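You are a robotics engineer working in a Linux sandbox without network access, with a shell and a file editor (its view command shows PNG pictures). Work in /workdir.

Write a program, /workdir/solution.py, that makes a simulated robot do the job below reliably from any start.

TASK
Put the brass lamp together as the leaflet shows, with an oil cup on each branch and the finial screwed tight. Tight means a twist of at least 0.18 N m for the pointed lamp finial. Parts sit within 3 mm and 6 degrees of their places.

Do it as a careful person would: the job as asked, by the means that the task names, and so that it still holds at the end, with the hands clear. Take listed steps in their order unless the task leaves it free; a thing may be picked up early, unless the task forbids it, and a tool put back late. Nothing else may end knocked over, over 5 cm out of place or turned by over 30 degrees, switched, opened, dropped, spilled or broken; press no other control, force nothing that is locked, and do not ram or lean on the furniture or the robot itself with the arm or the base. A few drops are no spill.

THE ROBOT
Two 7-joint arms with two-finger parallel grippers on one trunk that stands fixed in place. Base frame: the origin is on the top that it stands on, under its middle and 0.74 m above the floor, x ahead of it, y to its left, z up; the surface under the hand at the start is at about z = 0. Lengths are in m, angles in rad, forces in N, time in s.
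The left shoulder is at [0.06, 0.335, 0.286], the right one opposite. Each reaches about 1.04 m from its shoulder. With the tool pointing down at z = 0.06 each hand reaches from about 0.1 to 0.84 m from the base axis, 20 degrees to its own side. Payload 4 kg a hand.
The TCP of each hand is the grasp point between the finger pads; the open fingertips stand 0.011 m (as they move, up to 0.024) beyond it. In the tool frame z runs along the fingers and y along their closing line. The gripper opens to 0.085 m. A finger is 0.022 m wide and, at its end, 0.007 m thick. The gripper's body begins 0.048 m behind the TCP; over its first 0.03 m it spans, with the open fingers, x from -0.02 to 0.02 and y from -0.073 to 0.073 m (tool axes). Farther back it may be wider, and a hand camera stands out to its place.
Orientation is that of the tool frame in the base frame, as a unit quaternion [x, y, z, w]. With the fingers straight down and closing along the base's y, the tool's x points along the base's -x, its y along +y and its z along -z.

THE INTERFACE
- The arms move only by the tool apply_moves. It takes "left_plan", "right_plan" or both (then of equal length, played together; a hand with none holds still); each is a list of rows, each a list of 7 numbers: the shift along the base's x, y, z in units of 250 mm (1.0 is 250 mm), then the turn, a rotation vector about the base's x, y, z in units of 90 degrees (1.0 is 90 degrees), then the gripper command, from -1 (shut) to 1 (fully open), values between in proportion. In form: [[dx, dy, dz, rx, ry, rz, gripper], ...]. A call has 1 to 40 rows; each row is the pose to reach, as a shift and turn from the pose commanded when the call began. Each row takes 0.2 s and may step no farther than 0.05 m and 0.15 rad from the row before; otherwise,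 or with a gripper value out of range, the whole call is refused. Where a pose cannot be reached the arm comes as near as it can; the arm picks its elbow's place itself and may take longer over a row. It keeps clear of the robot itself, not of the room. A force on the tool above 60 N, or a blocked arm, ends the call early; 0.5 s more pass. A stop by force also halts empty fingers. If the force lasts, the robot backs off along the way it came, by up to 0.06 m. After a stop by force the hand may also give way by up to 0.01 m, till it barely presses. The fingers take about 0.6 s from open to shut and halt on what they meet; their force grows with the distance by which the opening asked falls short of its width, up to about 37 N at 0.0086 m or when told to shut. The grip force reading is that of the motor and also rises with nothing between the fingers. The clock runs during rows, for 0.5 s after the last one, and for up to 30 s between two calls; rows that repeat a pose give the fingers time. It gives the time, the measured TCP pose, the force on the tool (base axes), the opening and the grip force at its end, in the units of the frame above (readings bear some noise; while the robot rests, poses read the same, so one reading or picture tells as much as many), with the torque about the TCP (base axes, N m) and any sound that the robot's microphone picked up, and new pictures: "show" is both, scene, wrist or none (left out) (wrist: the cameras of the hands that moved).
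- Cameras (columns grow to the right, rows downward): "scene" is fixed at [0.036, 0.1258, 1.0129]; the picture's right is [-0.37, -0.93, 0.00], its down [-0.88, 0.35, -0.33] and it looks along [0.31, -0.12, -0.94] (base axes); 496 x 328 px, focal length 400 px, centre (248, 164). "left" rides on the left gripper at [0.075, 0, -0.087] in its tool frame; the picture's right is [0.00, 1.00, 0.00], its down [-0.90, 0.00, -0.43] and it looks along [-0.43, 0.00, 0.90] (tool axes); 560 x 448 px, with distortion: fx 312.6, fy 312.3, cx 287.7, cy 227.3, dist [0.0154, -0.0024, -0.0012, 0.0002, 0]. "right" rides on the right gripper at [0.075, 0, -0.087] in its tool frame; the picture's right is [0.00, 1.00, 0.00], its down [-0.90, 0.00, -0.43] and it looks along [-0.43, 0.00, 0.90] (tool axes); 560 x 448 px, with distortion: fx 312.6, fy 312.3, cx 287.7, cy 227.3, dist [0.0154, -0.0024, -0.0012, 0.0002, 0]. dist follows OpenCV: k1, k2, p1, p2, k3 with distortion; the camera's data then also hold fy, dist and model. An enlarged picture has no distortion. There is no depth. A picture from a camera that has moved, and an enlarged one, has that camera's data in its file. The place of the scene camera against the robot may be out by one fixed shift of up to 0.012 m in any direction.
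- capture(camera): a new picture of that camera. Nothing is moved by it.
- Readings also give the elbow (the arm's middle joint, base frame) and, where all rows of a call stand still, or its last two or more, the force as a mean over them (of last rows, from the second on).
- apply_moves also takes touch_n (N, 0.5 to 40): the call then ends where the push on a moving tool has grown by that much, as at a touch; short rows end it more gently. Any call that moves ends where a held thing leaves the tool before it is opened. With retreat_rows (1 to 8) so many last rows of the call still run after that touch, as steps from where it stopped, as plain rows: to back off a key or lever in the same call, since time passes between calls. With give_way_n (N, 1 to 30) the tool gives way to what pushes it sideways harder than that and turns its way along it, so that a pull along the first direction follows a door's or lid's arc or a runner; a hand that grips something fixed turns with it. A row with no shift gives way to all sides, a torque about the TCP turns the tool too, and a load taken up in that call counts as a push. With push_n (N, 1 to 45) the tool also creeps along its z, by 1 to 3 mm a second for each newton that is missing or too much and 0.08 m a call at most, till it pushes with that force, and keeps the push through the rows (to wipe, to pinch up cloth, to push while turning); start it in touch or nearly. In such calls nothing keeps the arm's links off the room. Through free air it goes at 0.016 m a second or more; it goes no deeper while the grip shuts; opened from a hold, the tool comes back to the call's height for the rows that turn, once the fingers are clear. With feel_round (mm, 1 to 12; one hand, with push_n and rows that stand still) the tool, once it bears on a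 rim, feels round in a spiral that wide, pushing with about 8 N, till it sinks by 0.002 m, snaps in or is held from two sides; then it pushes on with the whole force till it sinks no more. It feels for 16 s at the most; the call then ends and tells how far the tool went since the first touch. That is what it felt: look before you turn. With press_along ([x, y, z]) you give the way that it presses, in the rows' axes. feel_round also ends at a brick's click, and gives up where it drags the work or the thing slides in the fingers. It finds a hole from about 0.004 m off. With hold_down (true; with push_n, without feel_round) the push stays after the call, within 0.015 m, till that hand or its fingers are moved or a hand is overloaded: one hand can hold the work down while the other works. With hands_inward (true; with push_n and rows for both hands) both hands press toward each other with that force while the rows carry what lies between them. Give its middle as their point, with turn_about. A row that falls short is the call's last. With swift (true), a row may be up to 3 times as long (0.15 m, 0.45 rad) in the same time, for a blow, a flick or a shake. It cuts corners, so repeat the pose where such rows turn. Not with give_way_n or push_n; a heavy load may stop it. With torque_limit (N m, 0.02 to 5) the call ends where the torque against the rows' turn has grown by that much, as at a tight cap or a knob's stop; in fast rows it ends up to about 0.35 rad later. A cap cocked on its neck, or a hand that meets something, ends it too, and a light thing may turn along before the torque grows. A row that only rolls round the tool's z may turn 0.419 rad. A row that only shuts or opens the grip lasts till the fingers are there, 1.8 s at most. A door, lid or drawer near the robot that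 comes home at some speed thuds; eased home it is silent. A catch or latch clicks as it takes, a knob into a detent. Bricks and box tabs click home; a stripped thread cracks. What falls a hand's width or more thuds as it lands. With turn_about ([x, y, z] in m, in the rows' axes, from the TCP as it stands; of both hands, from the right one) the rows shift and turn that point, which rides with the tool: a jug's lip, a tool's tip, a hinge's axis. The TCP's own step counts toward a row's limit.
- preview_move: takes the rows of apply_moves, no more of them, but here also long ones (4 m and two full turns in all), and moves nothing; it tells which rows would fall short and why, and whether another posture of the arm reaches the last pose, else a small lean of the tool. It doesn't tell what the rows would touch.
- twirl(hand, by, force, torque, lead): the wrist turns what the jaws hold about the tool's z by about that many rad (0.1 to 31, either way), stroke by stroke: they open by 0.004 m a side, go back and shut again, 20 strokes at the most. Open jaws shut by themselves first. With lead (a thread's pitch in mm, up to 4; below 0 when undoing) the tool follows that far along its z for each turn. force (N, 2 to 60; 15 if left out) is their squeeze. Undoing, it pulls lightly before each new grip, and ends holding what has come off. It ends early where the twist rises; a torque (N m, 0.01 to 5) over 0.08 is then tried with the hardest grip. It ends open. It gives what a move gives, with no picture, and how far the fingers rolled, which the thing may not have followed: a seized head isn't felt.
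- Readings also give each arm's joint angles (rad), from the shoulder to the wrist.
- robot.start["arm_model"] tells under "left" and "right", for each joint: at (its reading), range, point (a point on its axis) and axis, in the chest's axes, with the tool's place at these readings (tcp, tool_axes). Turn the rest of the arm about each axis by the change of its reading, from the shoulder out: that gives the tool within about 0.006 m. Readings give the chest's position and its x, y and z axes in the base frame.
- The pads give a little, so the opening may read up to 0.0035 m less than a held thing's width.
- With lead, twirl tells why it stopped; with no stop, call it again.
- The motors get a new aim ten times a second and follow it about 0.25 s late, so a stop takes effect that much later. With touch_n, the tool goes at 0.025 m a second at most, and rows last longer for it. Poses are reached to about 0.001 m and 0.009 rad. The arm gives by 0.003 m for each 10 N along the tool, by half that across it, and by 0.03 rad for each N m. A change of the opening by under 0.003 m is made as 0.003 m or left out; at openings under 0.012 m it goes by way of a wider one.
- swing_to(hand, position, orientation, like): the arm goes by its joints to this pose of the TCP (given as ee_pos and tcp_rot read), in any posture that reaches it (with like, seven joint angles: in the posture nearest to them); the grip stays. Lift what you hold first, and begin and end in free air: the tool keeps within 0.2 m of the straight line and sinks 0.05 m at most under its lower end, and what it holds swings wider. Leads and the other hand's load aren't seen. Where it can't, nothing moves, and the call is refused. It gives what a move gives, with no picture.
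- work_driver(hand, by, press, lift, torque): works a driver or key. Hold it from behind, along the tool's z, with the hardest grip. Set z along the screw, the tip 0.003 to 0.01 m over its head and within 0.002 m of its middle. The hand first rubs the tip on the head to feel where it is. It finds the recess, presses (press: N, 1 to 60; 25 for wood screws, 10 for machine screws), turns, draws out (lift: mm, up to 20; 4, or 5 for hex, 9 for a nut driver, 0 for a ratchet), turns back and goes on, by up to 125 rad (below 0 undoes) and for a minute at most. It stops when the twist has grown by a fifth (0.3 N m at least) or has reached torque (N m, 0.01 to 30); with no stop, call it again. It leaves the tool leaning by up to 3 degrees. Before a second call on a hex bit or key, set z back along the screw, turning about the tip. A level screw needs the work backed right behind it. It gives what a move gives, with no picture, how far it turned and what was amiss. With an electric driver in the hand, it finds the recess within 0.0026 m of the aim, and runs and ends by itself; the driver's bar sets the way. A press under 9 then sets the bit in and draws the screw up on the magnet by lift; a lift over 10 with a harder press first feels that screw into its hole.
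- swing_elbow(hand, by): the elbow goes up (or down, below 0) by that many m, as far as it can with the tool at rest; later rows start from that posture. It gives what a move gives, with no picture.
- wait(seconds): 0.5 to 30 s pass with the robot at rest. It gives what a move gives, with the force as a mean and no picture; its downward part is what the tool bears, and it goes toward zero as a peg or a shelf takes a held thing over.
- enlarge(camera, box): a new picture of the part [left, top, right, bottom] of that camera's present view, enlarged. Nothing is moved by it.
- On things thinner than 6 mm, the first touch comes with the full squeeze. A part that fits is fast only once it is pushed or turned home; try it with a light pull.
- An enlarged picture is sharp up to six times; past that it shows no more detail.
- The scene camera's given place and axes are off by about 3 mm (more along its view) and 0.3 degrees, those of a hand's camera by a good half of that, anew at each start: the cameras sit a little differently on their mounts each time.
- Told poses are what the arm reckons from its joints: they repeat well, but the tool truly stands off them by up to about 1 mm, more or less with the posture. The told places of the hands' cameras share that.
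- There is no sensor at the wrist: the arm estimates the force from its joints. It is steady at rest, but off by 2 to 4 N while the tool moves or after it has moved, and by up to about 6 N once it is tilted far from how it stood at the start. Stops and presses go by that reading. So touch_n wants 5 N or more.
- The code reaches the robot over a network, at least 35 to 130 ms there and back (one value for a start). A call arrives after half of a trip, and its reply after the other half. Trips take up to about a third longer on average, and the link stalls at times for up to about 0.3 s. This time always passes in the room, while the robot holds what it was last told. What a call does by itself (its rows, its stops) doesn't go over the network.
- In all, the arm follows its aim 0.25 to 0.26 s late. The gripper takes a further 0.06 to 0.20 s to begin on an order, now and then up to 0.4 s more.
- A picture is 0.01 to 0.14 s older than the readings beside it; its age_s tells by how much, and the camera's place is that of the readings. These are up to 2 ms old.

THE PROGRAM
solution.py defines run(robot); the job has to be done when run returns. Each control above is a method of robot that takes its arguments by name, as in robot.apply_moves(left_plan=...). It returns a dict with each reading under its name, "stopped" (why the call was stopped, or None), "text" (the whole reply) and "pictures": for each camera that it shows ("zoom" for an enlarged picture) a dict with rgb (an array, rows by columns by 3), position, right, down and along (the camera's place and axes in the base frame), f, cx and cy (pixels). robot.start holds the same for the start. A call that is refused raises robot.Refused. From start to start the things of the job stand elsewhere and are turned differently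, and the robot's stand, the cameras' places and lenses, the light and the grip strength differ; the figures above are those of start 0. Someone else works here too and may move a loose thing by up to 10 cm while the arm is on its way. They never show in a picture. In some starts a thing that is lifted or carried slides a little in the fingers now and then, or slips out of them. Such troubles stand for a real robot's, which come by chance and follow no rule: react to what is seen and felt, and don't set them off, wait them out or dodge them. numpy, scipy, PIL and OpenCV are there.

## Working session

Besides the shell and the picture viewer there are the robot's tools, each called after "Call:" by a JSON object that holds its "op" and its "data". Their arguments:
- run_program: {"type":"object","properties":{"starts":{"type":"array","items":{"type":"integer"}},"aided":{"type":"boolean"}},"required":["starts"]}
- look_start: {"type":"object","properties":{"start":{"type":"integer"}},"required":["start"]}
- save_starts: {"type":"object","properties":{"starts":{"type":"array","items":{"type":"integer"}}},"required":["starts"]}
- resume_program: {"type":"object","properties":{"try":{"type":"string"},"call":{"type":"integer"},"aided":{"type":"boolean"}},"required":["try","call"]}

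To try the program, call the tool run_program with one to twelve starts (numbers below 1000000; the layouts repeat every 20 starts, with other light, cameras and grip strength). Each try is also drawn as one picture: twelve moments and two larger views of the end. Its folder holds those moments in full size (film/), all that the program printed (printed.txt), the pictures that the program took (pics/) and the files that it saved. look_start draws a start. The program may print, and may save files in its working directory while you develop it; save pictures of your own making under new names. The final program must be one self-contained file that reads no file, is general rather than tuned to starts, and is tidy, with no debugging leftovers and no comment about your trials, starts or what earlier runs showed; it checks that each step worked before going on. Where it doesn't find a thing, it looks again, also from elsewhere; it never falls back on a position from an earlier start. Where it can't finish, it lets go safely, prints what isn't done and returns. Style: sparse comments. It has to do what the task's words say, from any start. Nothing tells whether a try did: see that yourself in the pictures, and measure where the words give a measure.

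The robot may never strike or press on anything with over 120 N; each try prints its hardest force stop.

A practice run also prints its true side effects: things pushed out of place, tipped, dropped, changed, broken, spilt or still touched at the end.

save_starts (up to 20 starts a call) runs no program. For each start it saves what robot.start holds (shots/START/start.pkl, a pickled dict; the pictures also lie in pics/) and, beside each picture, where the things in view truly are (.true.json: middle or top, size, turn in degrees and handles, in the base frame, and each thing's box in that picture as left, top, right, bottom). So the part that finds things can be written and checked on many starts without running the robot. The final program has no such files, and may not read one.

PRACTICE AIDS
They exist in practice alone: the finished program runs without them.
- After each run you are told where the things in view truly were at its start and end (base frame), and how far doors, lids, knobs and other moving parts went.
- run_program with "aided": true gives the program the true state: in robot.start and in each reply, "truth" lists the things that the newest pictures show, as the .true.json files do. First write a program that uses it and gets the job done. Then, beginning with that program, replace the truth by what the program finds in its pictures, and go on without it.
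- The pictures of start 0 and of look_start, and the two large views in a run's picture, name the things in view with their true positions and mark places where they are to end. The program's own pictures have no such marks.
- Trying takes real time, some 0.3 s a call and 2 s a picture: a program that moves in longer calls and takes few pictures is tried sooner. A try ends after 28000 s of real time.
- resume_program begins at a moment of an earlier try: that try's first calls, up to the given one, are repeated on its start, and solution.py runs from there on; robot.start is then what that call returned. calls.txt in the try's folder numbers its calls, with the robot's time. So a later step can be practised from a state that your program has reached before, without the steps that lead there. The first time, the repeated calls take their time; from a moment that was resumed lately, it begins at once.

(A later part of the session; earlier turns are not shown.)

```bash
cd /workdir && cat src/f_plan.py; sed -n 1,40p tmp/solution_026.py
```

```text
# ---------------------------------------------------------------- grasps and ways

LEVERS = np.array([1, 1.2, 0.8, 1, 0.6, 0.6, 0.2])   # how far each joint moves the hand, roughly
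LOWEST = np.where([0, 0, 0, 1, 0, 1, 0], 0.3, 0.1 - LIMIT)

Grasp = collections.namedtuple("Grasp", "tool width cost fits")
Plan = collections.namedtuple("Plan", "cost hand path joints opening choice")


def pinches(name, point, closing, width, depths, cost, fits=(), asides=(0,)):
    """Grasps across `point` from all round the closing line. Those whose lean is within `fits` can fit the part."""
    grasps, own = [], SHAPES[name].cloud
    for sign in (1, -1) if name == "branch" else (1,):
        y = sign * unit(np.array(closing, float))
        z = unit(-Z + y * y[2]) if abs(y[2]) < 0.5 else Y
        base = shift(*np.array(point) * MM)
        base[:3, :3] = np.c_[np.cross(y, z), y, z]
        for angle, depth, aside in itertools.product(range(-180, 180, 10), depths, asides):
            tool = base @ spin(Y, angle * DEG) @ shift(aside * MM, 0, depth * MM - fingertip(width * MM))
            if gripper_room(tool, (width + 3) * MM, own) > 0:
                grasps.append(Grasp(tool, width * MM, cost + 0.1 * (depths[0] - depth),
                                    bool(fits) and fits[0] <= angle * sign <= fits[1]))
    return grasps


@functools.lru_cache(maxsize=None)
def grasps_for(name):
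    table = {
        "thick stem": [((0, 0, 54), Y, 32, [10], 0, (-50, 50)), ((0, 0, 28), Y, 39.6, [10], 0.5, (-60, 60))],
        "hub": [((0, 0, 15.5), Y, 58, [7, 5], 0, (-50, 50)), ((0, 0, 10), Y, 58, [7], 0.5)],
        "branch": [((6, 0, 7), Y, 9.4, [4.5, 3], 0, (-30, 30)), ((0, 0, -9.5), X, 10, [5, 2], 0.3, (), (-5.5, 5.5)),
                   ((0, 0, -9.5), X, 10, [0.7], 1.3, (), (-4, 4)),
                   *(((66, 0, 17.3), X, 6, [depth], cost, (), (-6.2, 6.2))
                     for depth, cost in ((4.8, 1), (3.3, 1.8), (1.8, 6))),
                   ((61.5, 0, 3.5), (0.26, 0, 1), 35.5, [8, 5], 2)],
        "cup": [((0, 0, 26), Y, 41, [10], 0, (-50, 50)), ((0, 0, 1), Y, 22.4, [6], 0.5),
                ((0, 0, 22), Y, 40.8, [4.3], 0.8)],
        "slim stem": [((0, 0, 48), Y, 24, [10], 0, (-50, 50)), ((0, 0, 25), Y, 24.4, [8], 0.2, (-60, 60))],
        "bowl": [((0, 0, 19), Y, 59.2, [8], 0, (-50, 50)), ((0, 0, 16), Y, 18, [6], 0.6, (-10, 10)),
                 ((0, 0, 14), Y, 58.5, [4.3], 0.8)],
        "finial": [((0, 0, 25), Y, 28.5, [9, 6], 0, (0, 0)), ((0, 0, 25), Y, 28.5, [3.5], 1.5),
                   ((0, 0, 5), Y, 21, [7], 0.3)],
    }
    return [grasp for entry in table[name] for grasp in pinches(name, *entry)]


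def rough_grasps(thing):
    """Any pinches from above in which the pads meet the part about face to face."""
    grasps, cloud, points = [], thing.cloud(), carry(thing.pose, thing.shape.landmarks(40))
    for yaw, tilt, point in itertools.product(range(0, 180, 15), (0, 30, -30), points):
        tips = moved(pointing(yaw * DEG, tilt * DEG), point)
        local = carry(inverse(tips), cloud)
        for depth, span in itertools.product((0, 0.004), (0.014, 0.04)):
            x, y, z = local[(np.abs(local[:, :2]) < (0.011, span)).all(1) & (local[:, 2] < depth)].T
            inner = (np.abs(x) < 0.008) & (z < depth - 0.003)
            sides = [np.c_[x, z][inner & (side * y > (side * y).max(initial=-1) - MM)] for side in (1, -1)]
            if all(map(len, sides)) and np.ptp(y) > 0.005:
                width, skew = np.ptp(y), cKDTree(sides[0]).query(sides[1])[0].min()
                tool = inverse(thing.pose) @ tips @ shift(0, y.min() + width / 2, depth - fingertip(width))
                cost = 5 * skew / width + 30 * np.linalg.norm(carry(inverse(tool), thing.shape.middle)[:2])
                grasps += [Grasp(tool @ spin(Z, half), width, cost, False) for half in (0, np.pi) if skew < 0.3 * width]
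    return grasps


def symmetries(name, step=15):
    return np.eye(4)[None] if name == "branch" else spin(Z, np.arange(0, 360, step) * DEG)


def openings(width):
    return [min(width + spare, WIDEST) for spare in (0.014, 0.007)]


def tilt_cost(tools):
    return 0.4 * (np.pi - lean(tools)) ** 2


def squeeze(room, least=1 * MM, ample=6 * MM):
    """Cost of having so little room."""
    return np.where(room < least, np.inf, 2 * np.maximum((ample - room) / (ample - least), 0) ** 2)


def level(vectors):
    return unit(vectors * [1, 1, 0])


def pick_paths(tools, straight):
    """Two poses to look from, then the way in: along the fingers if `straight`, else from above."""
    x, y, z = np.moveaxis(tools[..., :3, :3], -1, 0)
    back = -z if straight else unit(Z - y * y[..., 2:])
    side = level(y + 1e-3 * x)
    side = side * np.where(side[..., 1:2] * tools[..., 1:2, 3] > 0, -1, 1)
    high = np.maximum(-0.09 * z, [-1, -1, 0.08])
    offsets = [high + 0.03 * Z + 0.05 * side, high, *(far * back for far in (0.045, 0.025, 0.012, 0.005, 0))]
    return np.stack([moved(tools, offset) for offset in offsets], -3)


def place_paths(tools, rise, ahead=0.05):
    """Two poses from which the camera sees what is below, at that height, then straight down."""
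    back = np.maximum(-0.16 * tools[..., 2:3, 0] - 0.05, -ahead) * level(tools[..., :3, 0])
    side = 0.04 * level(tools[..., :3, 1])
    offsets = [rise * Z + back + side, rise * Z + back - side, *(rise * share * Z for share in (1, 0.7, 0.4, 0.15, 0))]
    return np.stack([moved(tools, offset) for offset in offsets], -3)


def takers(name, tool, width, step, least):
    """(cost, index, grasp) for the fitting grasps that leave room for a gripper which holds the part at `tool`."""
    giver = np.vstack([carry(tool, gripper_cloud(round(gap, 3), 0.007)) for gap in (width, width + 0.01)])
    giver = giver[np.linalg.norm(giver, axis=1) < 0.2]
    found = []
    for (index, grasp), turned in itertools.product(enumerate(grasps_for(name)), symmetries(name, step)):
        taker = turned @ grasp.tool
        if grasp.fits and taker[:3, 2] @ tool[:3, 2] < 0.7:
            ways = [taker, taker @ shift(z=-0.02), moved(taker, 0.02 * tool[:3, 2])]
            cost = grasp.cost + squeeze(gripper_room(ways, openings(grasp.width)[0], giver), least, 12 * MM)
            if np.isfinite(cost):
                found.append((float(cost), index, grasp._replace(tool=taker)))
    return found


@functools.lru_cache(maxsize=None)
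def takers_after(name, index):
    return takers(name, *grasps_for(name)[index][:2], 45, 3.5 * MM)


class Space:
    """What one arm has to keep clear of: a cloud, the ground, the wall at x = depth and balls of the robot itself."""

    def __init__(self, hand, cloud, ground, depth, balls=POSTS):
        self.hand, self.cloud, self.ground, self.depth, self.balls = hand, cloud, ground, depth, balls
        self.tree, self.robot = cKDTree(cloud), cKDTree(balls)

    def beside(self, q, gripper):
        """This space with the other arm in it, at joint angles q and with these points on its gripper."""
        return Space(self.hand, np.r_[self.cloud, gripper], self.ground, self.depth,
                     np.r_[self.balls, arm_balls(OTHER[self.hand], q)])

    def room(self, points, enough):
        """The least room round these points. Unseen things may lean on the wall or lie far to the side."""
        x, y, z = np.moveaxis(points, -1, 0)
        return np.min([z - self.ground, self.depth - x - 0.7 * np.maximum(HEADROOM - z, 0),
                       np.maximum(ASIDE - np.abs(y), z - HEADROOM),
                       self.tree.query(points, distance_upper_bound=enough)[0],
                       self.robot.query(points, distance_upper_bound=enough + LIMB)[0] - LIMB], axis=(0, -1))

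    def arm_room(self, q):
        return self.room(arm_balls(self.hand, q)[..., 3:, :], 0.06 + LIMB) - LIMB

    def hand_room(self, tools, points):
        return self.room(carry(tools, points), 0.05)

    def choose(self, paths, costs, widths, near=None, limit=np.inf, own=None):
        """The cheapest of the tool paths [option, step] that the arm can follow, or None.

        `widths` lists the openings that each option allows; `own(option)` gives points on the part itself.
        """
        best = None
        if not len(paths):
            return None
        q, table = path_postures(self.hand, paths[:, sorted({*range(min(3, paths.shape[1])), paths.shape[1] - 1})])
        table = table + np.reshape(costs, (-1, 1))
        if near is not None:
            table = table + 0.1 * np.abs(q[:, 0] - near).max(-1)
        for i in np.argsort(table.min(1)):
            if not table[i].min() < limit:
                break
            cloud = self.cloud[self.tree.query_ball_point(paths[i, -1, :3, 3], 0.25)]
            for more, opening in enumerate(widths[i]):
                extra = 0.3 * more + squeeze(gripper_room(paths[i, ::-1], opening, cloud))
                if table[i].min() + extra >= limit or gripper_height(paths[i], opening).min() < self.ground:
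                    continue
                if own:
                    extra = extra + 0.3 * squeeze(gripper_room(paths[i, 3:], opening, own(i)), 0, 2.5 * MM)
                posts = carry(paths[i], gripper_cloud(round(opening, 3), 0.02))
                extra = extra + squeeze(self.robot.query(posts, distance_upper_bound=0.1)[0].min() - LIMB, 0.004, 0.02)
                usable = np.nonzero(table[i] + extra < limit)[0]
                if len(usable):
                    total = table[i, usable] + extra + squeeze(self.arm_room(q[i][:, usable]).min(0), 0.015, 0.05)
                    if total.min() < limit:
                        limit = total.min()
                        best = Plan(limit, self.hand, paths[i], q[i, :, usable[total.argmin()]], opening, i)
                if extra < 0.3:
                    break
        return best

    def route(self, start, goal, points):
        """Joint angles by which the arm gets to the goal with `points` (tool frame) clear all the way."""
        def room(q):
            return np.minimum(self.arm_room(q), self.hand_room(skeleton(self.hand, q)[2], points))

        ends = np.minimum(room(np.array([start, goal])) - 0.004, 0.035)

        def needed(q):
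            return np.minimum(0.035, (ends + 0.08 * np.abs(q[:, None] - [start, goal]).max(2)).min(1))

        def clear(a, b):
            q = np.linspace(a, b, int(np.abs(b - a).max() / 0.05) + 2)
            return all((room(q[k::4]) >= needed(q[k::4])).all() for k in range(min(4, len(q))))

        def nearest(ways, q):
            return ways[np.linalg.norm((np.array([way[-1] for way in ways]) - q) * LEVERS, axis=1).argmin()]

        def shortened(way):
            k = next(k for k in range(len(way) - 1, 0, -1) if k == 1 or clear(way[0], way[k]))
            return [way[k]] + (shortened(way[k:]) if k < len(way) - 1 else [])

        if clear(start, goal):
            return [goal]
        trees = [[start]], [[goal]]
        for k in range(1500):
            target = start + DICE.uniform() * (goal - start) + DICE.normal(0, min(0.3 + k / 400, 1), 7)
            target = np.clip(target, LOWEST, LIMIT - 0.1)
            way = nearest(trees[k % 2], target)
            q = way[-1] + (target - way[-1]) * min(DICE.uniform(0.1, 0.8) / np.abs(target - way[-1]).max(), 1)
            if clear(way[-1], q):
                trees[k % 2].append(way + [q])
                there, back = (nearest(tree, q) for tree in trees)
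                if clear(there[-1], back[-1]):
                    return shortened(there + back[::-1])
        raise Setback(f"the {self.hand} arm finds no free way")
"""Assembles the brass lamp: thick stem, hub, five branches, five cups, slim stem, bowl, finial."""
import collections
import contextlib
import functools
import itertools

import cv2
import numpy as np
from scipy import ndimage
from scipy.spatial import cKDTree
from scipy.spatial.transform import Rotation

MM = 1e-3
DEG = np.pi / 180
HANDS = ("left", "right")
OTHER = {"left": "right", "right": "left"}
X, Y, Z = np.eye(3)
DICE = np.random.default_rng(0)


class Setback(Exception):
    """A step did not work; the caller may try it again."""


def combinations(*values):
    return np.array(list(itertools.product(*values)))


def likeliest(results):
    """The best of these (result, score)."""
    return max(results, key=lambda result: result[1])


# ---------------------------------------------------------------- poses (4 x 4, stackable)

def shift(x=0.0, y=0.0, z=0.0):
    T = np.eye(4)
    T[:3, 3] = x, y, z
    return T
```

```bash
cd /workdir && cp tmp/solution_026.py solution.py && python -c "import solution" && rm -rf __pycache__ && md5sum solution.py && cp -r src src_026
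```

```text
17b0d114631506f5455ef09f9fd5046f  solution.py
```

Call:
{"op": "run_program", "data": {"starts": [56,58,70,40,41,42,43,44]}}

```text
start 56: the program ran to its end; ended at 1734 s after 1285 calls; force stops 0; side effects: none; picture: runs/026_start56/film.png
truly, at the start (base frame, m): lamp foot middle [0.343, 0.072, 0.097], turned 28.0 degrees; thick lamp stem middle [0.319, -0.112, 0.032], turned 179.0 degrees; five-slot lamp hub middle [0.104, -0.195, 0.01], turned 29.0 degrees; slim lamp stem middle [0.108, -0.115, 0.025], turned -129.0 degrees; wide oil bowl middle [0.248, -0.312, 0.014], turned -90.0 degrees; lamp branch middle [0.265, 0.222, 0.021], turned 0.0 degrees; small oil cup middle [0.22, -0.228, 0.018], turned 155.0 degrees; lamp branch middle [0.405, 0.371, 0.021], turned 97.0 degrees; small oil cup middle [0.33, -0.203, 0.018], turned 36.0 degrees; lamp branch middle [0.26, 0.287, 0.021], turned -158.0 degrees; small oil cup middle [0.333, -0.332, 0.018], turned -90.0 degrees; lamp branch middle [0.422, 0.206, 0.013], turned 37.0 degrees; small oil cup middle [0.418, -0.212, 0.018], turned -90.0 degrees; lamp branch middle [0.249, 0.443, 0.017], turned 68.0 degrees; small oil cup middle [0.435, -0.277, 0.018], turned 161.0 degrees; pointed lamp finial middle [0.378, -0.129, 0.019], turned 96.0 degrees
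truly, at the end (base frame, m): lamp foot middle [0.343, 0.072, 0.097], turned 28.0 degrees; thick lamp stem middle [0.342, 0.072, 0.064], turned -168.0 degrees; five-slot lamp hub middle [0.343, 0.072, 0.102], turned 50.0 degrees; wide oil bowl middle [0.344, 0.072, 0.172], turned -121.0 degrees; lamp branch middle [0.322, 0.02, 0.113], turned -112.0 degrees; small oil cup middle [0.415, 0.118, 0.136], turned 175.0 degrees; lamp branch middle [0.39, 0.102, 0.113], turned 32.0 degrees; small oil cup middle [0.321, 0.156, 0.136], turned 93.0 degrees; lamp branch middle [0.287, 0.076, 0.113], turned 176.0 degrees; small oil cup middle [0.257, 0.077, 0.136], turned -80.0 degrees; lamp branch middle [0.385, 0.036, 0.113], turned -40.0 degrees; small oil cup middle [0.311, -0.008, 0.136], turned -36.0 degrees; lamp branch middle [0.329, 0.126, 0.113], turned 104.0 degrees; small oil cup middle [0.408, 0.017, 0.136], turned -167.0 degrees; pointed lamp finial middle [0.343, 0.072, 0.209], turned -4.0 degrees; yellow t-shirt middle [0.204, 0.817, 0.028], its own corners (two of the hem, then the upper outer ends) [[0.181, 0.766, 0.001], [0.126, 0.868, 0.002], [0.122, 0.861, 0.002], [0.251, 0.793, 0.001]], the middle of its top edge [0.262, 0.865, 0.005], 19% lying open
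Setback: the thick stem has slid in the fingers.
Setback: the left hand fell short of its goal (the held thing left the tool).
Setback: the branch has slipped out of the left hand.
Setback: the fingers missed the cup.
Setback: the right hand fell short of its goal (the held thing left the tool).
Setback: the finial has slipped out of the right hand.
The lamp is together and the finial is tight.

start 58: the program ran to its end; ended at 1619 s after 1206 calls; force stops 0; side effects: none; picture: runs/026_start58/film.png
truly, at the start (base frame, m): lamp foot middle [0.302, 0.07, 0.097], turned 60.0 degrees; thick lamp stem middle [0.139, -0.285, 0.028], turned 81.0 degrees; five-slot lamp hub middle [0.248, -0.212, 0.014], turned -90.0 degrees; slim lamp stem middle [0.317, -0.25, 0.029], turned -2.0 degrees; wide oil bowl middle [0.248, -0.312, 0.014], turned -90.0 degrees; lamp branch middle [0.292, 0.457, 0.035], turned -174.0 degrees; small oil cup middle [0.233, -0.138, 0.018], turned -90.0 degrees; lamp branch middle [0.281, 0.365, 0.021], turned -108.0 degrees; small oil cup middle [0.166, -0.208, 0.014], turned 17.0 degrees; lamp branch middle [0.409, 0.342, 0.014], turned 160.0 degrees; small oil cup middle [0.333, -0.332, 0.018], turned -90.0 degrees; lamp branch middle [0.223, 0.358, 0.021], turned -79.0 degrees; small oil cup middle [0.443, -0.264, 0.018], turned 175.0 degrees; lamp branch middle [0.41, 0.399, 0.013], turned 26.0 degrees; small oil cup middle [0.387, -0.291, 0.018], turned 0.0 degrees; pointed lamp finial middle [0.429, -0.097, 0.019], turned -16.0 degrees
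truly, at the end (base frame, m): lamp foot middle [0.302, 0.07, 0.097], turned 60.0 degrees; thick lamp stem middle [0.302, 0.069, 0.064], turned 83.0 degrees; five-slot lamp hub middle [0.303, 0.07, 0.102], turned -157.0 degrees; wide oil bowl middle [0.303, 0.069, 0.172], turned -76.0 degrees; lamp branch middle [0.345, 0.106, 0.113], turned 41.0 degrees; small oil cup middle [0.217, 0.063, 0.136], turned -81.0 degrees; lamp branch middle [0.29, 0.015, 0.113], turned -103.0 degrees; small oil cup middle [0.269, 0.149, 0.136], turned 34.0 degrees; lamp branch middle [0.247, 0.065, 0.113], turned -175.0 degrees; small oil cup middle [0.283, -0.014, 0.136], turned -72.0 degrees; lamp branch middle [0.35, 0.041, 0.113], turned -31.0 degrees; small oil cup middle [0.368, 0.126, 0.136], turned 146.0 degrees; lamp branch middle [0.281, 0.121, 0.113], turned 113.0 degrees; small oil cup middle [0.376, 0.025, 0.136], turned 43.0 degrees; pointed lamp finial middle [0.302, 0.07, 0.209], turned 48.0 degrees; yellow t-shirt middle [0.204, 0.817, 0.028], its own corners (two of the hem, then the upper outer ends) [[0.181, 0.766, 0.001], [0.126, 0.868, 0.002], [0.122, 0.861, 0.002], [0.251, 0.793, 0.001]], the middle of its top edge [0.262, 0.865, 0.005], 19% lying open
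Setback: the left hand fell short of its goal (the held thing left the tool).
Setback: the hub has slipped out of the left hand.
Setback: the hub has slid in the fingers.
Setback: it is unclear what the left hand holds.
Setback: the left arm was stopped on its way (the held thing left the tool).
Setback: the cup has slipped out of the left hand.
Setback: the bowl has slid in the fingers.
The lamp is together and the finial is tight.

start 70: the program ran to its end; ended at 2271 s after 1557 calls; force stops 0; side effects: none; picture: runs/026_start70/film.png
truly, at the start (base frame, m): lamp foot middle [0.35, 0.067, 0.097], turned -1.0 degrees; thick lamp stem middle [0.228, -0.156, 0.032], turned -128.0 degrees; five-slot lamp hub middle [0.172, -0.287, 0.01], turned 177.0 degrees; slim lamp stem middle [0.282, -0.252, 0.029], turned -123.0 degrees; wide oil bowl middle [0.247, -0.323, 0.014], turned -91.0 degrees; lamp branch middle [0.232, 0.458, 0.012], turned 49.0 degrees; small oil cup middle [0.346, -0.175, 0.018], turned 5.0 degrees; lamp branch middle [0.285, 0.33, 0.021], turned 105.0 degrees; small oil cup middle [0.333, -0.273, 0.018], turned -91.0 degrees; lamp branch middle [0.373, 0.386, 0.013], turned -75.0 degrees; small oil cup middle [0.332, -0.343, 0.018], turned -91.0 degrees; lamp branch middle [0.393, 0.259, 0.014], turned -153.0 degrees; small oil cup middle [0.43, -0.058, 0.014], turned -113.0 degrees; lamp branch middle [0.197, 0.212, 0.012], turned -141.0 degrees; small oil cup middle [0.405, -0.324, 0.018], turned 164.0 degrees; pointed lamp finial middle [0.428, -0.214, 0.019], turned -26.0 degrees
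truly, at the end (base frame, m): lamp foot middle [0.35, 0.067, 0.097], turned -1.0 degrees; thick lamp stem middle [0.35, 0.067, 0.064], turned -114.0 degrees; five-slot lamp hub middle [0.35, 0.067, 0.102], turned 175.0 degrees; slim lamp stem middle [0.35, 0.067, 0.137], turned -142.0 degrees; wide oil bowl middle [0.351, 0.066, 0.172], turned -122.0 degrees; lamp branch middle [0.299, 0.089, 0.113], turned 157.0 degrees; small oil cup middle [0.395, -0.006, 0.136], turned -5.0 degrees; lamp branch middle [0.354, 0.123, 0.113], turned 85.0 degrees; small oil cup middle [0.27, 0.1, 0.136], turned -69.0 degrees; lamp branch middle [0.314, 0.025, 0.113], turned -131.0 degrees; small oil cup middle [0.356, 0.153, 0.136], turned -155.0 degrees; lamp branch middle [0.379, 0.02, 0.113], turned -59.0 degrees; small oil cup middle [0.433, 0.088, 0.136], turned -84.0 degrees; lamp branch middle [0.404, 0.081, 0.113], turned 13.0 degrees; small oil cup middle [0.294, 0.002, 0.136], turned -126.0 degrees; pointed lamp finial middle [0.35, 0.067, 0.209], turned 25.0 degrees
Setback: the branch cannot be fitted with this grip.
Setback: the fingers missed the branch.
Setback: the fingers missed the branch.
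Setback: the fingers missed the branch.
The lamp is together and the finial is tight.

start 40: the program ran to its end; ended at 1512 s after 1108 calls; force stops 0; side effects: none; picture: runs/026_start40/film.png
truly, at the start (base frame, m): lamp foot middle [0.292, 0.084, 0.097], turned 23.0 degrees; thick lamp stem middle [0.234, -0.11, 0.032], turned 169.0 degrees; five-slot lamp hub middle [0.146, -0.201, 0.01], turned 13.0 degrees; slim lamp stem middle [0.346, -0.261, 0.029], turned 150.0 degrees; wide oil bowl middle [0.248, -0.312, 0.014], turned -90.0 degrees; lamp branch middle [0.258, 0.422, 0.021], turned 177.0 degrees; small oil cup middle [0.354, -0.179, 0.018], turned 85.0 degrees; lamp branch middle [0.404, 0.369, 0.026], turned 6.0 degrees; small oil cup middle [0.283, -0.196, 0.018], turned 101.0 degrees; lamp branch middle [0.293, 0.329, 0.013], turned 76.0 degrees; small oil cup middle [0.333, -0.332, 0.018], turned -90.0 degrees; lamp branch middle [0.208, 0.293, 0.019], turned 8.0 degrees; small oil cup middle [0.391, -0.059, 0.014], turned 98.0 degrees; lamp branch middle [0.409, 0.269, 0.014], turned 143.0 degrees; small oil cup middle [0.418, -0.302, 0.018], turned -90.0 degrees; pointed lamp finial middle [0.441, -0.215, 0.019], turned -106.0 degrees
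truly, at the end (base frame, m): lamp foot middle [0.292, 0.084, 0.097], turned 23.0 degrees; five-slot lamp hub middle [0.292, 0.084, 0.102], turned 8.0 degrees; wide oil bowl middle [0.293, 0.084, 0.172], turned -104.0 degrees; lamp branch middle [0.254, 0.125, 0.113], turned 134.0 degrees; small oil cup middle [0.333, 0.16, 0.136], turned 152.0 degrees; lamp branch middle [0.319, 0.133, 0.113], turned 62.0 degrees; small oil cup middle [0.214, 0.047, 0.136], turned 113.0 degrees; lamp branch middle [0.242, 0.06, 0.113], turned -154.0 degrees; small oil cup middle [0.233, 0.147, 0.136], turned -122.0 degrees; lamp branch middle [0.347, 0.074, 0.113], turned -10.0 degrees; small oil cup middle [0.303, -0.001, 0.136], turned 108.0 degrees; lamp branch middle [0.299, 0.029, 0.113], turned -82.0 degrees; small oil cup middle [0.377, 0.068, 0.136], turned -39.0 degrees; pointed lamp finial middle [0.292, 0.084, 0.209], turned -97.0 degrees
Setback: the branch cannot be fitted with this grip.
Setback: the branch has slid in the fingers.
Setback: the cup has slid in the fingers.
The lamp is together and the finial is tight.

start 41: the program ran to its end; ended at 2156 s after 1470 calls; force stops 0; side effects: none; picture: runs/026_start41/film.png
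truly, at the start (base frame, m): lamp foot middle [0.368, -0.052, 0.097], turned 77.0 degrees; thick lamp stem middle [0.274, -0.242, 0.032], turned -15.0 degrees; five-slot lamp hub middle [0.248, -0.312, 0.014], turned -90.0 degrees; slim lamp stem middle [0.125, -0.235, 0.025], turned 21.0 degrees; wide oil bowl middle [0.238, -0.403, 0.014], turned -4.0 degrees; lamp branch middle [0.27, 0.358, 0.018], turned 93.0 degrees; small oil cup middle [0.148, -0.326, 0.014], turned 140.0 degrees; lamp branch middle [0.21, 0.239, 0.019], turned 35.0 degrees; small oil cup middle [0.35, -0.331, 0.018], turned -32.0 degrees; small oil cup middle [0.333, -0.432, 0.018], turned -90.0 degrees; lamp branch middle [0.289, 0.123, 0.021], turned -144.0 degrees; small oil cup middle [0.418, -0.312, 0.018], turned -90.0 degrees; lamp branch middle [0.39, 0.258, 0.021], turned 86.0 degrees; small oil cup middle [0.438, -0.238, 0.018], turned -138.0 degrees; pointed lamp finial middle [0.242, -0.161, 0.014], turned 121.0 degrees; lamp leaflet middle [0.611, -0.086, 0.133], turned -93.0 degrees
truly, at the end (base frame, m): lamp foot middle [0.368, -0.052, 0.097], turned 77.0 degrees; thick lamp stem middle [0.368, -0.052, 0.064], turned -13.0 degrees; five-slot lamp hub middle [0.368, -0.052, 0.102], turned -111.0 degrees; slim lamp stem middle [0.368, -0.053, 0.137], turned -80.0 degrees; wide oil bowl middle [0.368, -0.052, 0.172], turned -16.0 degrees; lamp branch middle [0.371, 0.003, 0.113], turned 87.0 degrees; small oil cup middle [0.287, -0.022, 0.136], turned 144.0 degrees; lamp branch middle [0.422, -0.038, 0.113], turned 15.0 degrees; small oil cup middle [0.313, -0.119, 0.136], turned -26.0 degrees; lamp branch middle [0.398, -0.099, 0.113], turned -57.0 degrees; small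 oil cup middle [0.372, 0.034, 0.136], turned -78.0 degrees; lamp branch middle [0.316, -0.033, 0.113], turned 159.0 degrees; small oil cup middle [0.451, -0.03, 0.136], turned -45.0 degrees; lamp branch middle [0.333, -0.095, 0.113], turned -129.0 degrees; small oil cup middle [0.415, -0.124, 0.136], turned -102.0 degrees; pointed lamp finial middle [0.368, -0.052, 0.209], turned 169.0 degrees
Setback: the fingers missed the branch.
Setback: the left hand fell short of its goal (the held thing left the tool).
Setback: the branch has slipped out of the left hand.
Setback: the left hand fell short of its goal (the held thing left the tool).
Setback: the slim stem has slipped out of the left hand.
Setback: the finial cannot be fitted with this grip.
Setback: the right arm was stopped on its way (the held thing left the tool).
Setback: the finial has slipped out of the right hand.
Setback: the part has slid in the fingers.
The lamp is together and the finial is tight.

start 42: the program ran to its end; ended at 1720 s after 1194 calls; force stops 0; side effects: none; picture: runs/026_start42/film.png
truly, at the start (base frame, m): lamp foot middle [0.309, 0.081, 0.097], turned -98.0 degrees; thick lamp stem middle [0.272, -0.201, 0.032], turned -61.0 degrees; five-slot lamp hub middle [0.198, -0.162, 0.014], turned -90.0 degrees; slim lamp stem middle [0.055, -0.13, 0.025], turned 94.0 degrees; wide oil bowl middle [0.198, -0.262, 0.014], turned -90.0 degrees; lamp branch middle [0.346, 0.471, 0.021], turned -65.0 degrees; small oil cup middle [0.283, -0.103, 0.018], turned -113.0 degrees; lamp branch middle [0.164, 0.472, 0.017], turned -98.0 degrees; small oil cup middle [0.055, -0.206, 0.014], turned -82.0 degrees; lamp branch middle [0.315, 0.353, 0.027],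 turned -6.0 degrees; small oil cup middle [0.283, -0.282, 0.018], turned -90.0 degrees; lamp branch middle [0.179, 0.324, 0.021], turned 84.0 degrees; small oil cup middle [0.392, -0.15, 0.018], turned -147.0 degrees; lamp branch middle [0.395, 0.238, 0.009], turned 100.0 degrees; small oil cup middle [0.343, -0.239, 0.018], turned 9.0 degrees; pointed lamp finial middle [0.368, -0.072, 0.031], turned -90.0 degrees
truly, at the end (base frame, m): lamp foot middle [0.309, 0.081, 0.097], turned -98.0 degrees; five-slot lamp hub middle [0.308, 0.081, 0.102], turned -110.0 degrees; wide oil bowl middle [0.309, 0.081, 0.172], turned -59.0 degrees; lamp branch middle [0.31, 0.137, 0.113], turned 88.0 degrees; small oil cup middle [0.391, 0.105, 0.136], turned -141.0 degrees; lamp branch middle [0.339, 0.035, 0.113], turned -56.0 degrees; small oil cup middle [0.31, 0.167, 0.136], turned -111.0 degrees; lamp branch middle [0.362, 0.096, 0.113], turned 16.0 degrees; small oil cup middle [0.227, 0.11, 0.136], turned -80.0 degrees; lamp branch middle [0.274, 0.037, 0.113], turned -128.0 degrees; small oil cup middle [0.357, 0.01, 0.136], turned -142.0 degrees; lamp branch middle [0.256, 0.1, 0.113], turned 160.0 degrees; small oil cup middle [0.255, 0.013, 0.136], turned 19.0 degrees; pointed lamp finial middle [0.309, 0.081, 0.209], turned -94.0 degrees; yellow t-shirt middle [0.154, 0.867, 0.028], its own corners (two of the hem, then the upper outer ends) [[0.131, 0.816, 0.001], [0.076, 0.918, 0.002], [0.072, 0.911, 0.002], [0.201, 0.843, 0.001]], the middle of its top edge [0.212, 0.915, 0.005], 19% lying open
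Setback: the fingers missed the branch.
Setback: the branch cannot be fitted with this grip.
The lamp is together and the finial is tight.

start 43: the program ran to its end; ended at 2532 s after 1772 calls; force stops 0; side effects: none; picture: runs/026_start43/film.png
truly, at the start (base frame, m): lamp foot middle [0.381, 0.025, 0.097], turned -178.0 degrees; thick lamp stem middle [0.183, -0.114, 0.028], turned 75.0 degrees; five-slot lamp hub middle [0.14, -0.247, 0.01], turned 1.0 degrees; slim lamp stem middle [0.13, -0.176, 0.025], turned 168.0 degrees; wide oil bowl middle [0.248, -0.312, 0.014], turned -90.0 degrees; lamp branch middle [0.411, 0.444, 0.019], turned -121.0 degrees; small oil cup middle [0.333, -0.192, 0.018], turned -90.0 degrees; lamp branch middle [0.255, 0.364, 0.013], turned -162.0 degrees; small oil cup middle [0.265, -0.119, 0.018], turned -73.0 degrees; lamp branch middle [0.307, 0.339, 0.035], turned 175.0 degrees; small oil cup middle [0.333, -0.332, 0.018], turned -90.0 degrees; lamp branch middle [0.291, 0.207, 0.018], turned -83.0 degrees; small oil cup middle [0.395, -0.207, 0.018], turned -75.0 degrees; lamp branch middle [0.4, 0.261, 0.014], turned -151.0 degrees; small oil cup middle [0.406, -0.325, 0.018], turned -172.0 degrees; pointed lamp finial middle [0.418, -0.122, 0.031], turned -90.0 degrees
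truly, at the end (base frame, m): lamp foot middle [0.381, 0.025, 0.097], turned -178.0 degrees; five-slot lamp hub middle [0.381, 0.025, 0.102], turned 69.0 degrees; wide oil bowl middle [0.381, 0.024, 0.172], turned -89.0 degrees; lamp branch middle [0.351, 0.072, 0.113], turned 123.0 degrees; small oil cup middle [0.377, -0.061, 0.136], turned -48.0 degrees; lamp branch middle [0.327, 0.011, 0.113], turned -165.0 degrees; small oil cup middle [0.436, 0.092, 0.136], turned -31.0 degrees; lamp branch middle [0.379, -0.031, 0.113], turned -93.0 degrees; small oil cup middle [0.334, 0.097, 0.136], turned -103.0 degrees; lamp branch middle [0.433, 0.005, 0.113], turned -21.0 degrees; small oil cup middle [0.298, 0.004, 0.136], turned -53.0 degrees; lamp branch middle [0.416, 0.068, 0.113], turned 51.0 degrees; small oil cup middle [0.462, -0.006, 0.136], turned -114.0 degrees; pointed lamp finial middle [0.381, 0.025, 0.209], turned -80.0 degrees; yellow t-shirt middle [0.204, 0.817, 0.028], its own corners (two of the hem, then the upper outer ends) [[0.181, 0.766, 0.001], [0.126, 0.868, 0.002], [0.122, 0.861, 0.002], [0.251, 0.793, 0.001]], the middle of its top edge [0.262, 0.865, 0.005], 19% lying open
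Setback: the left hand fell short of its goal (the held thing left the tool).
Setback: the hub has slipped out of the left hand.
Setback: the left hand fell short of its goal (the held thing left the tool).
Setback: the branch has slipped out of the left hand.
Setback: the left arm was stopped on its way (the held thing left the tool).
Setback: the branch has slipped out of the left hand.
Setback: the fingers missed the branch.
Setback: the fingers missed the branch.
Setback: the branch has moved.
Setback: the fingers missed the cup.
The lamp is together and the finial is tight.

start 44: the program ran to its end; ended at 1526 s after 1069 calls; force stops 0; side effects: none; picture: runs/026_start44/film.png
truly, at the start (base frame, m): lamp foot middle [0.272, -0.129, 0.097], turned -99.0 degrees; thick lamp stem middle [0.232, -0.329, 0.032], turned 25.0 degrees; five-slot lamp hub middle [0.248, -0.412, 0.014], turned -90.0 degrees; slim lamp stem middle [0.354, -0.343, 0.029], turned -179.0 degrees; wide oil bowl middle [0.248, -0.512, 0.014], turned -90.0 degrees; lamp branch middle [0.423, 0.056, 0.026], turned -110.0 degrees; small oil cup middle [0.316, -0.454, 0.018], turned 12.0 degrees; lamp branch middle [0.253, 0.191, 0.021], turned -36.0 degrees; small oil cup middle [0.133, -0.416, 0.014], turned 36.0 degrees; lamp branch middle [0.353, 0.285, 0.009], turned -169.0 degrees; small oil cup middle [0.333, -0.532, 0.018], turned -90.0 degrees; lamp branch middle [0.307, 0.078, 0.035], turned -180.0 degrees; small oil cup middle [0.418, -0.412, 0.018], turned -90.0 degrees; lamp branch middle [0.199, 0.011, 0.009], turned 102.0 degrees; small oil cup middle [0.397, -0.474, 0.018], turned -122.0 degrees; pointed lamp finial middle [0.326, -0.231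, 0.014], turned 83.0 degrees
truly, at the end (base frame, m): lamp foot middle [0.272, -0.129, 0.097], turned -99.0 degrees; thick lamp stem middle [0.272, -0.129, 0.064], turned 22.0 degrees; five-slot lamp hub middle [0.271, -0.129, 0.102], turned -98.0 degrees; slim lamp stem middle [0.272, -0.129, 0.137], turned 178.0 degrees; wide oil bowl middle [0.272, -0.129, 0.172], turned -93.0 degrees; lamp branch middle [0.311, -0.168, 0.113], turned -44.0 degrees; small oil cup middle [0.233, -0.206, 0.136], turned 2.0 degrees; lamp branch middle [0.262, -0.074, 0.113], turned 100.0 degrees; small oil cup middle [0.186, -0.117, 0.136], turned 42.0 degrees; lamp branch middle [0.247, -0.179, 0.113], turned -116.0 degrees; small oil cup middle [0.256, -0.044, 0.136], turned -5.0 degrees; lamp branch middle [0.321, -0.103, 0.113], turned 28.0 degrees; small oil cup middle [0.348, -0.089, 0.136], turned -77.0 degrees; lamp branch middle [0.216, -0.122, 0.113], turned 172.0 degrees; small oil cup middle [0.333, -0.189, 0.136], turned -63.0 degrees; pointed lamp finial middle [0.272, -0.129, 0.209], turned 3.0 degrees
Setback: the branch cannot be fitted with this grip.
The lamp is together and the finial is tight.
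```

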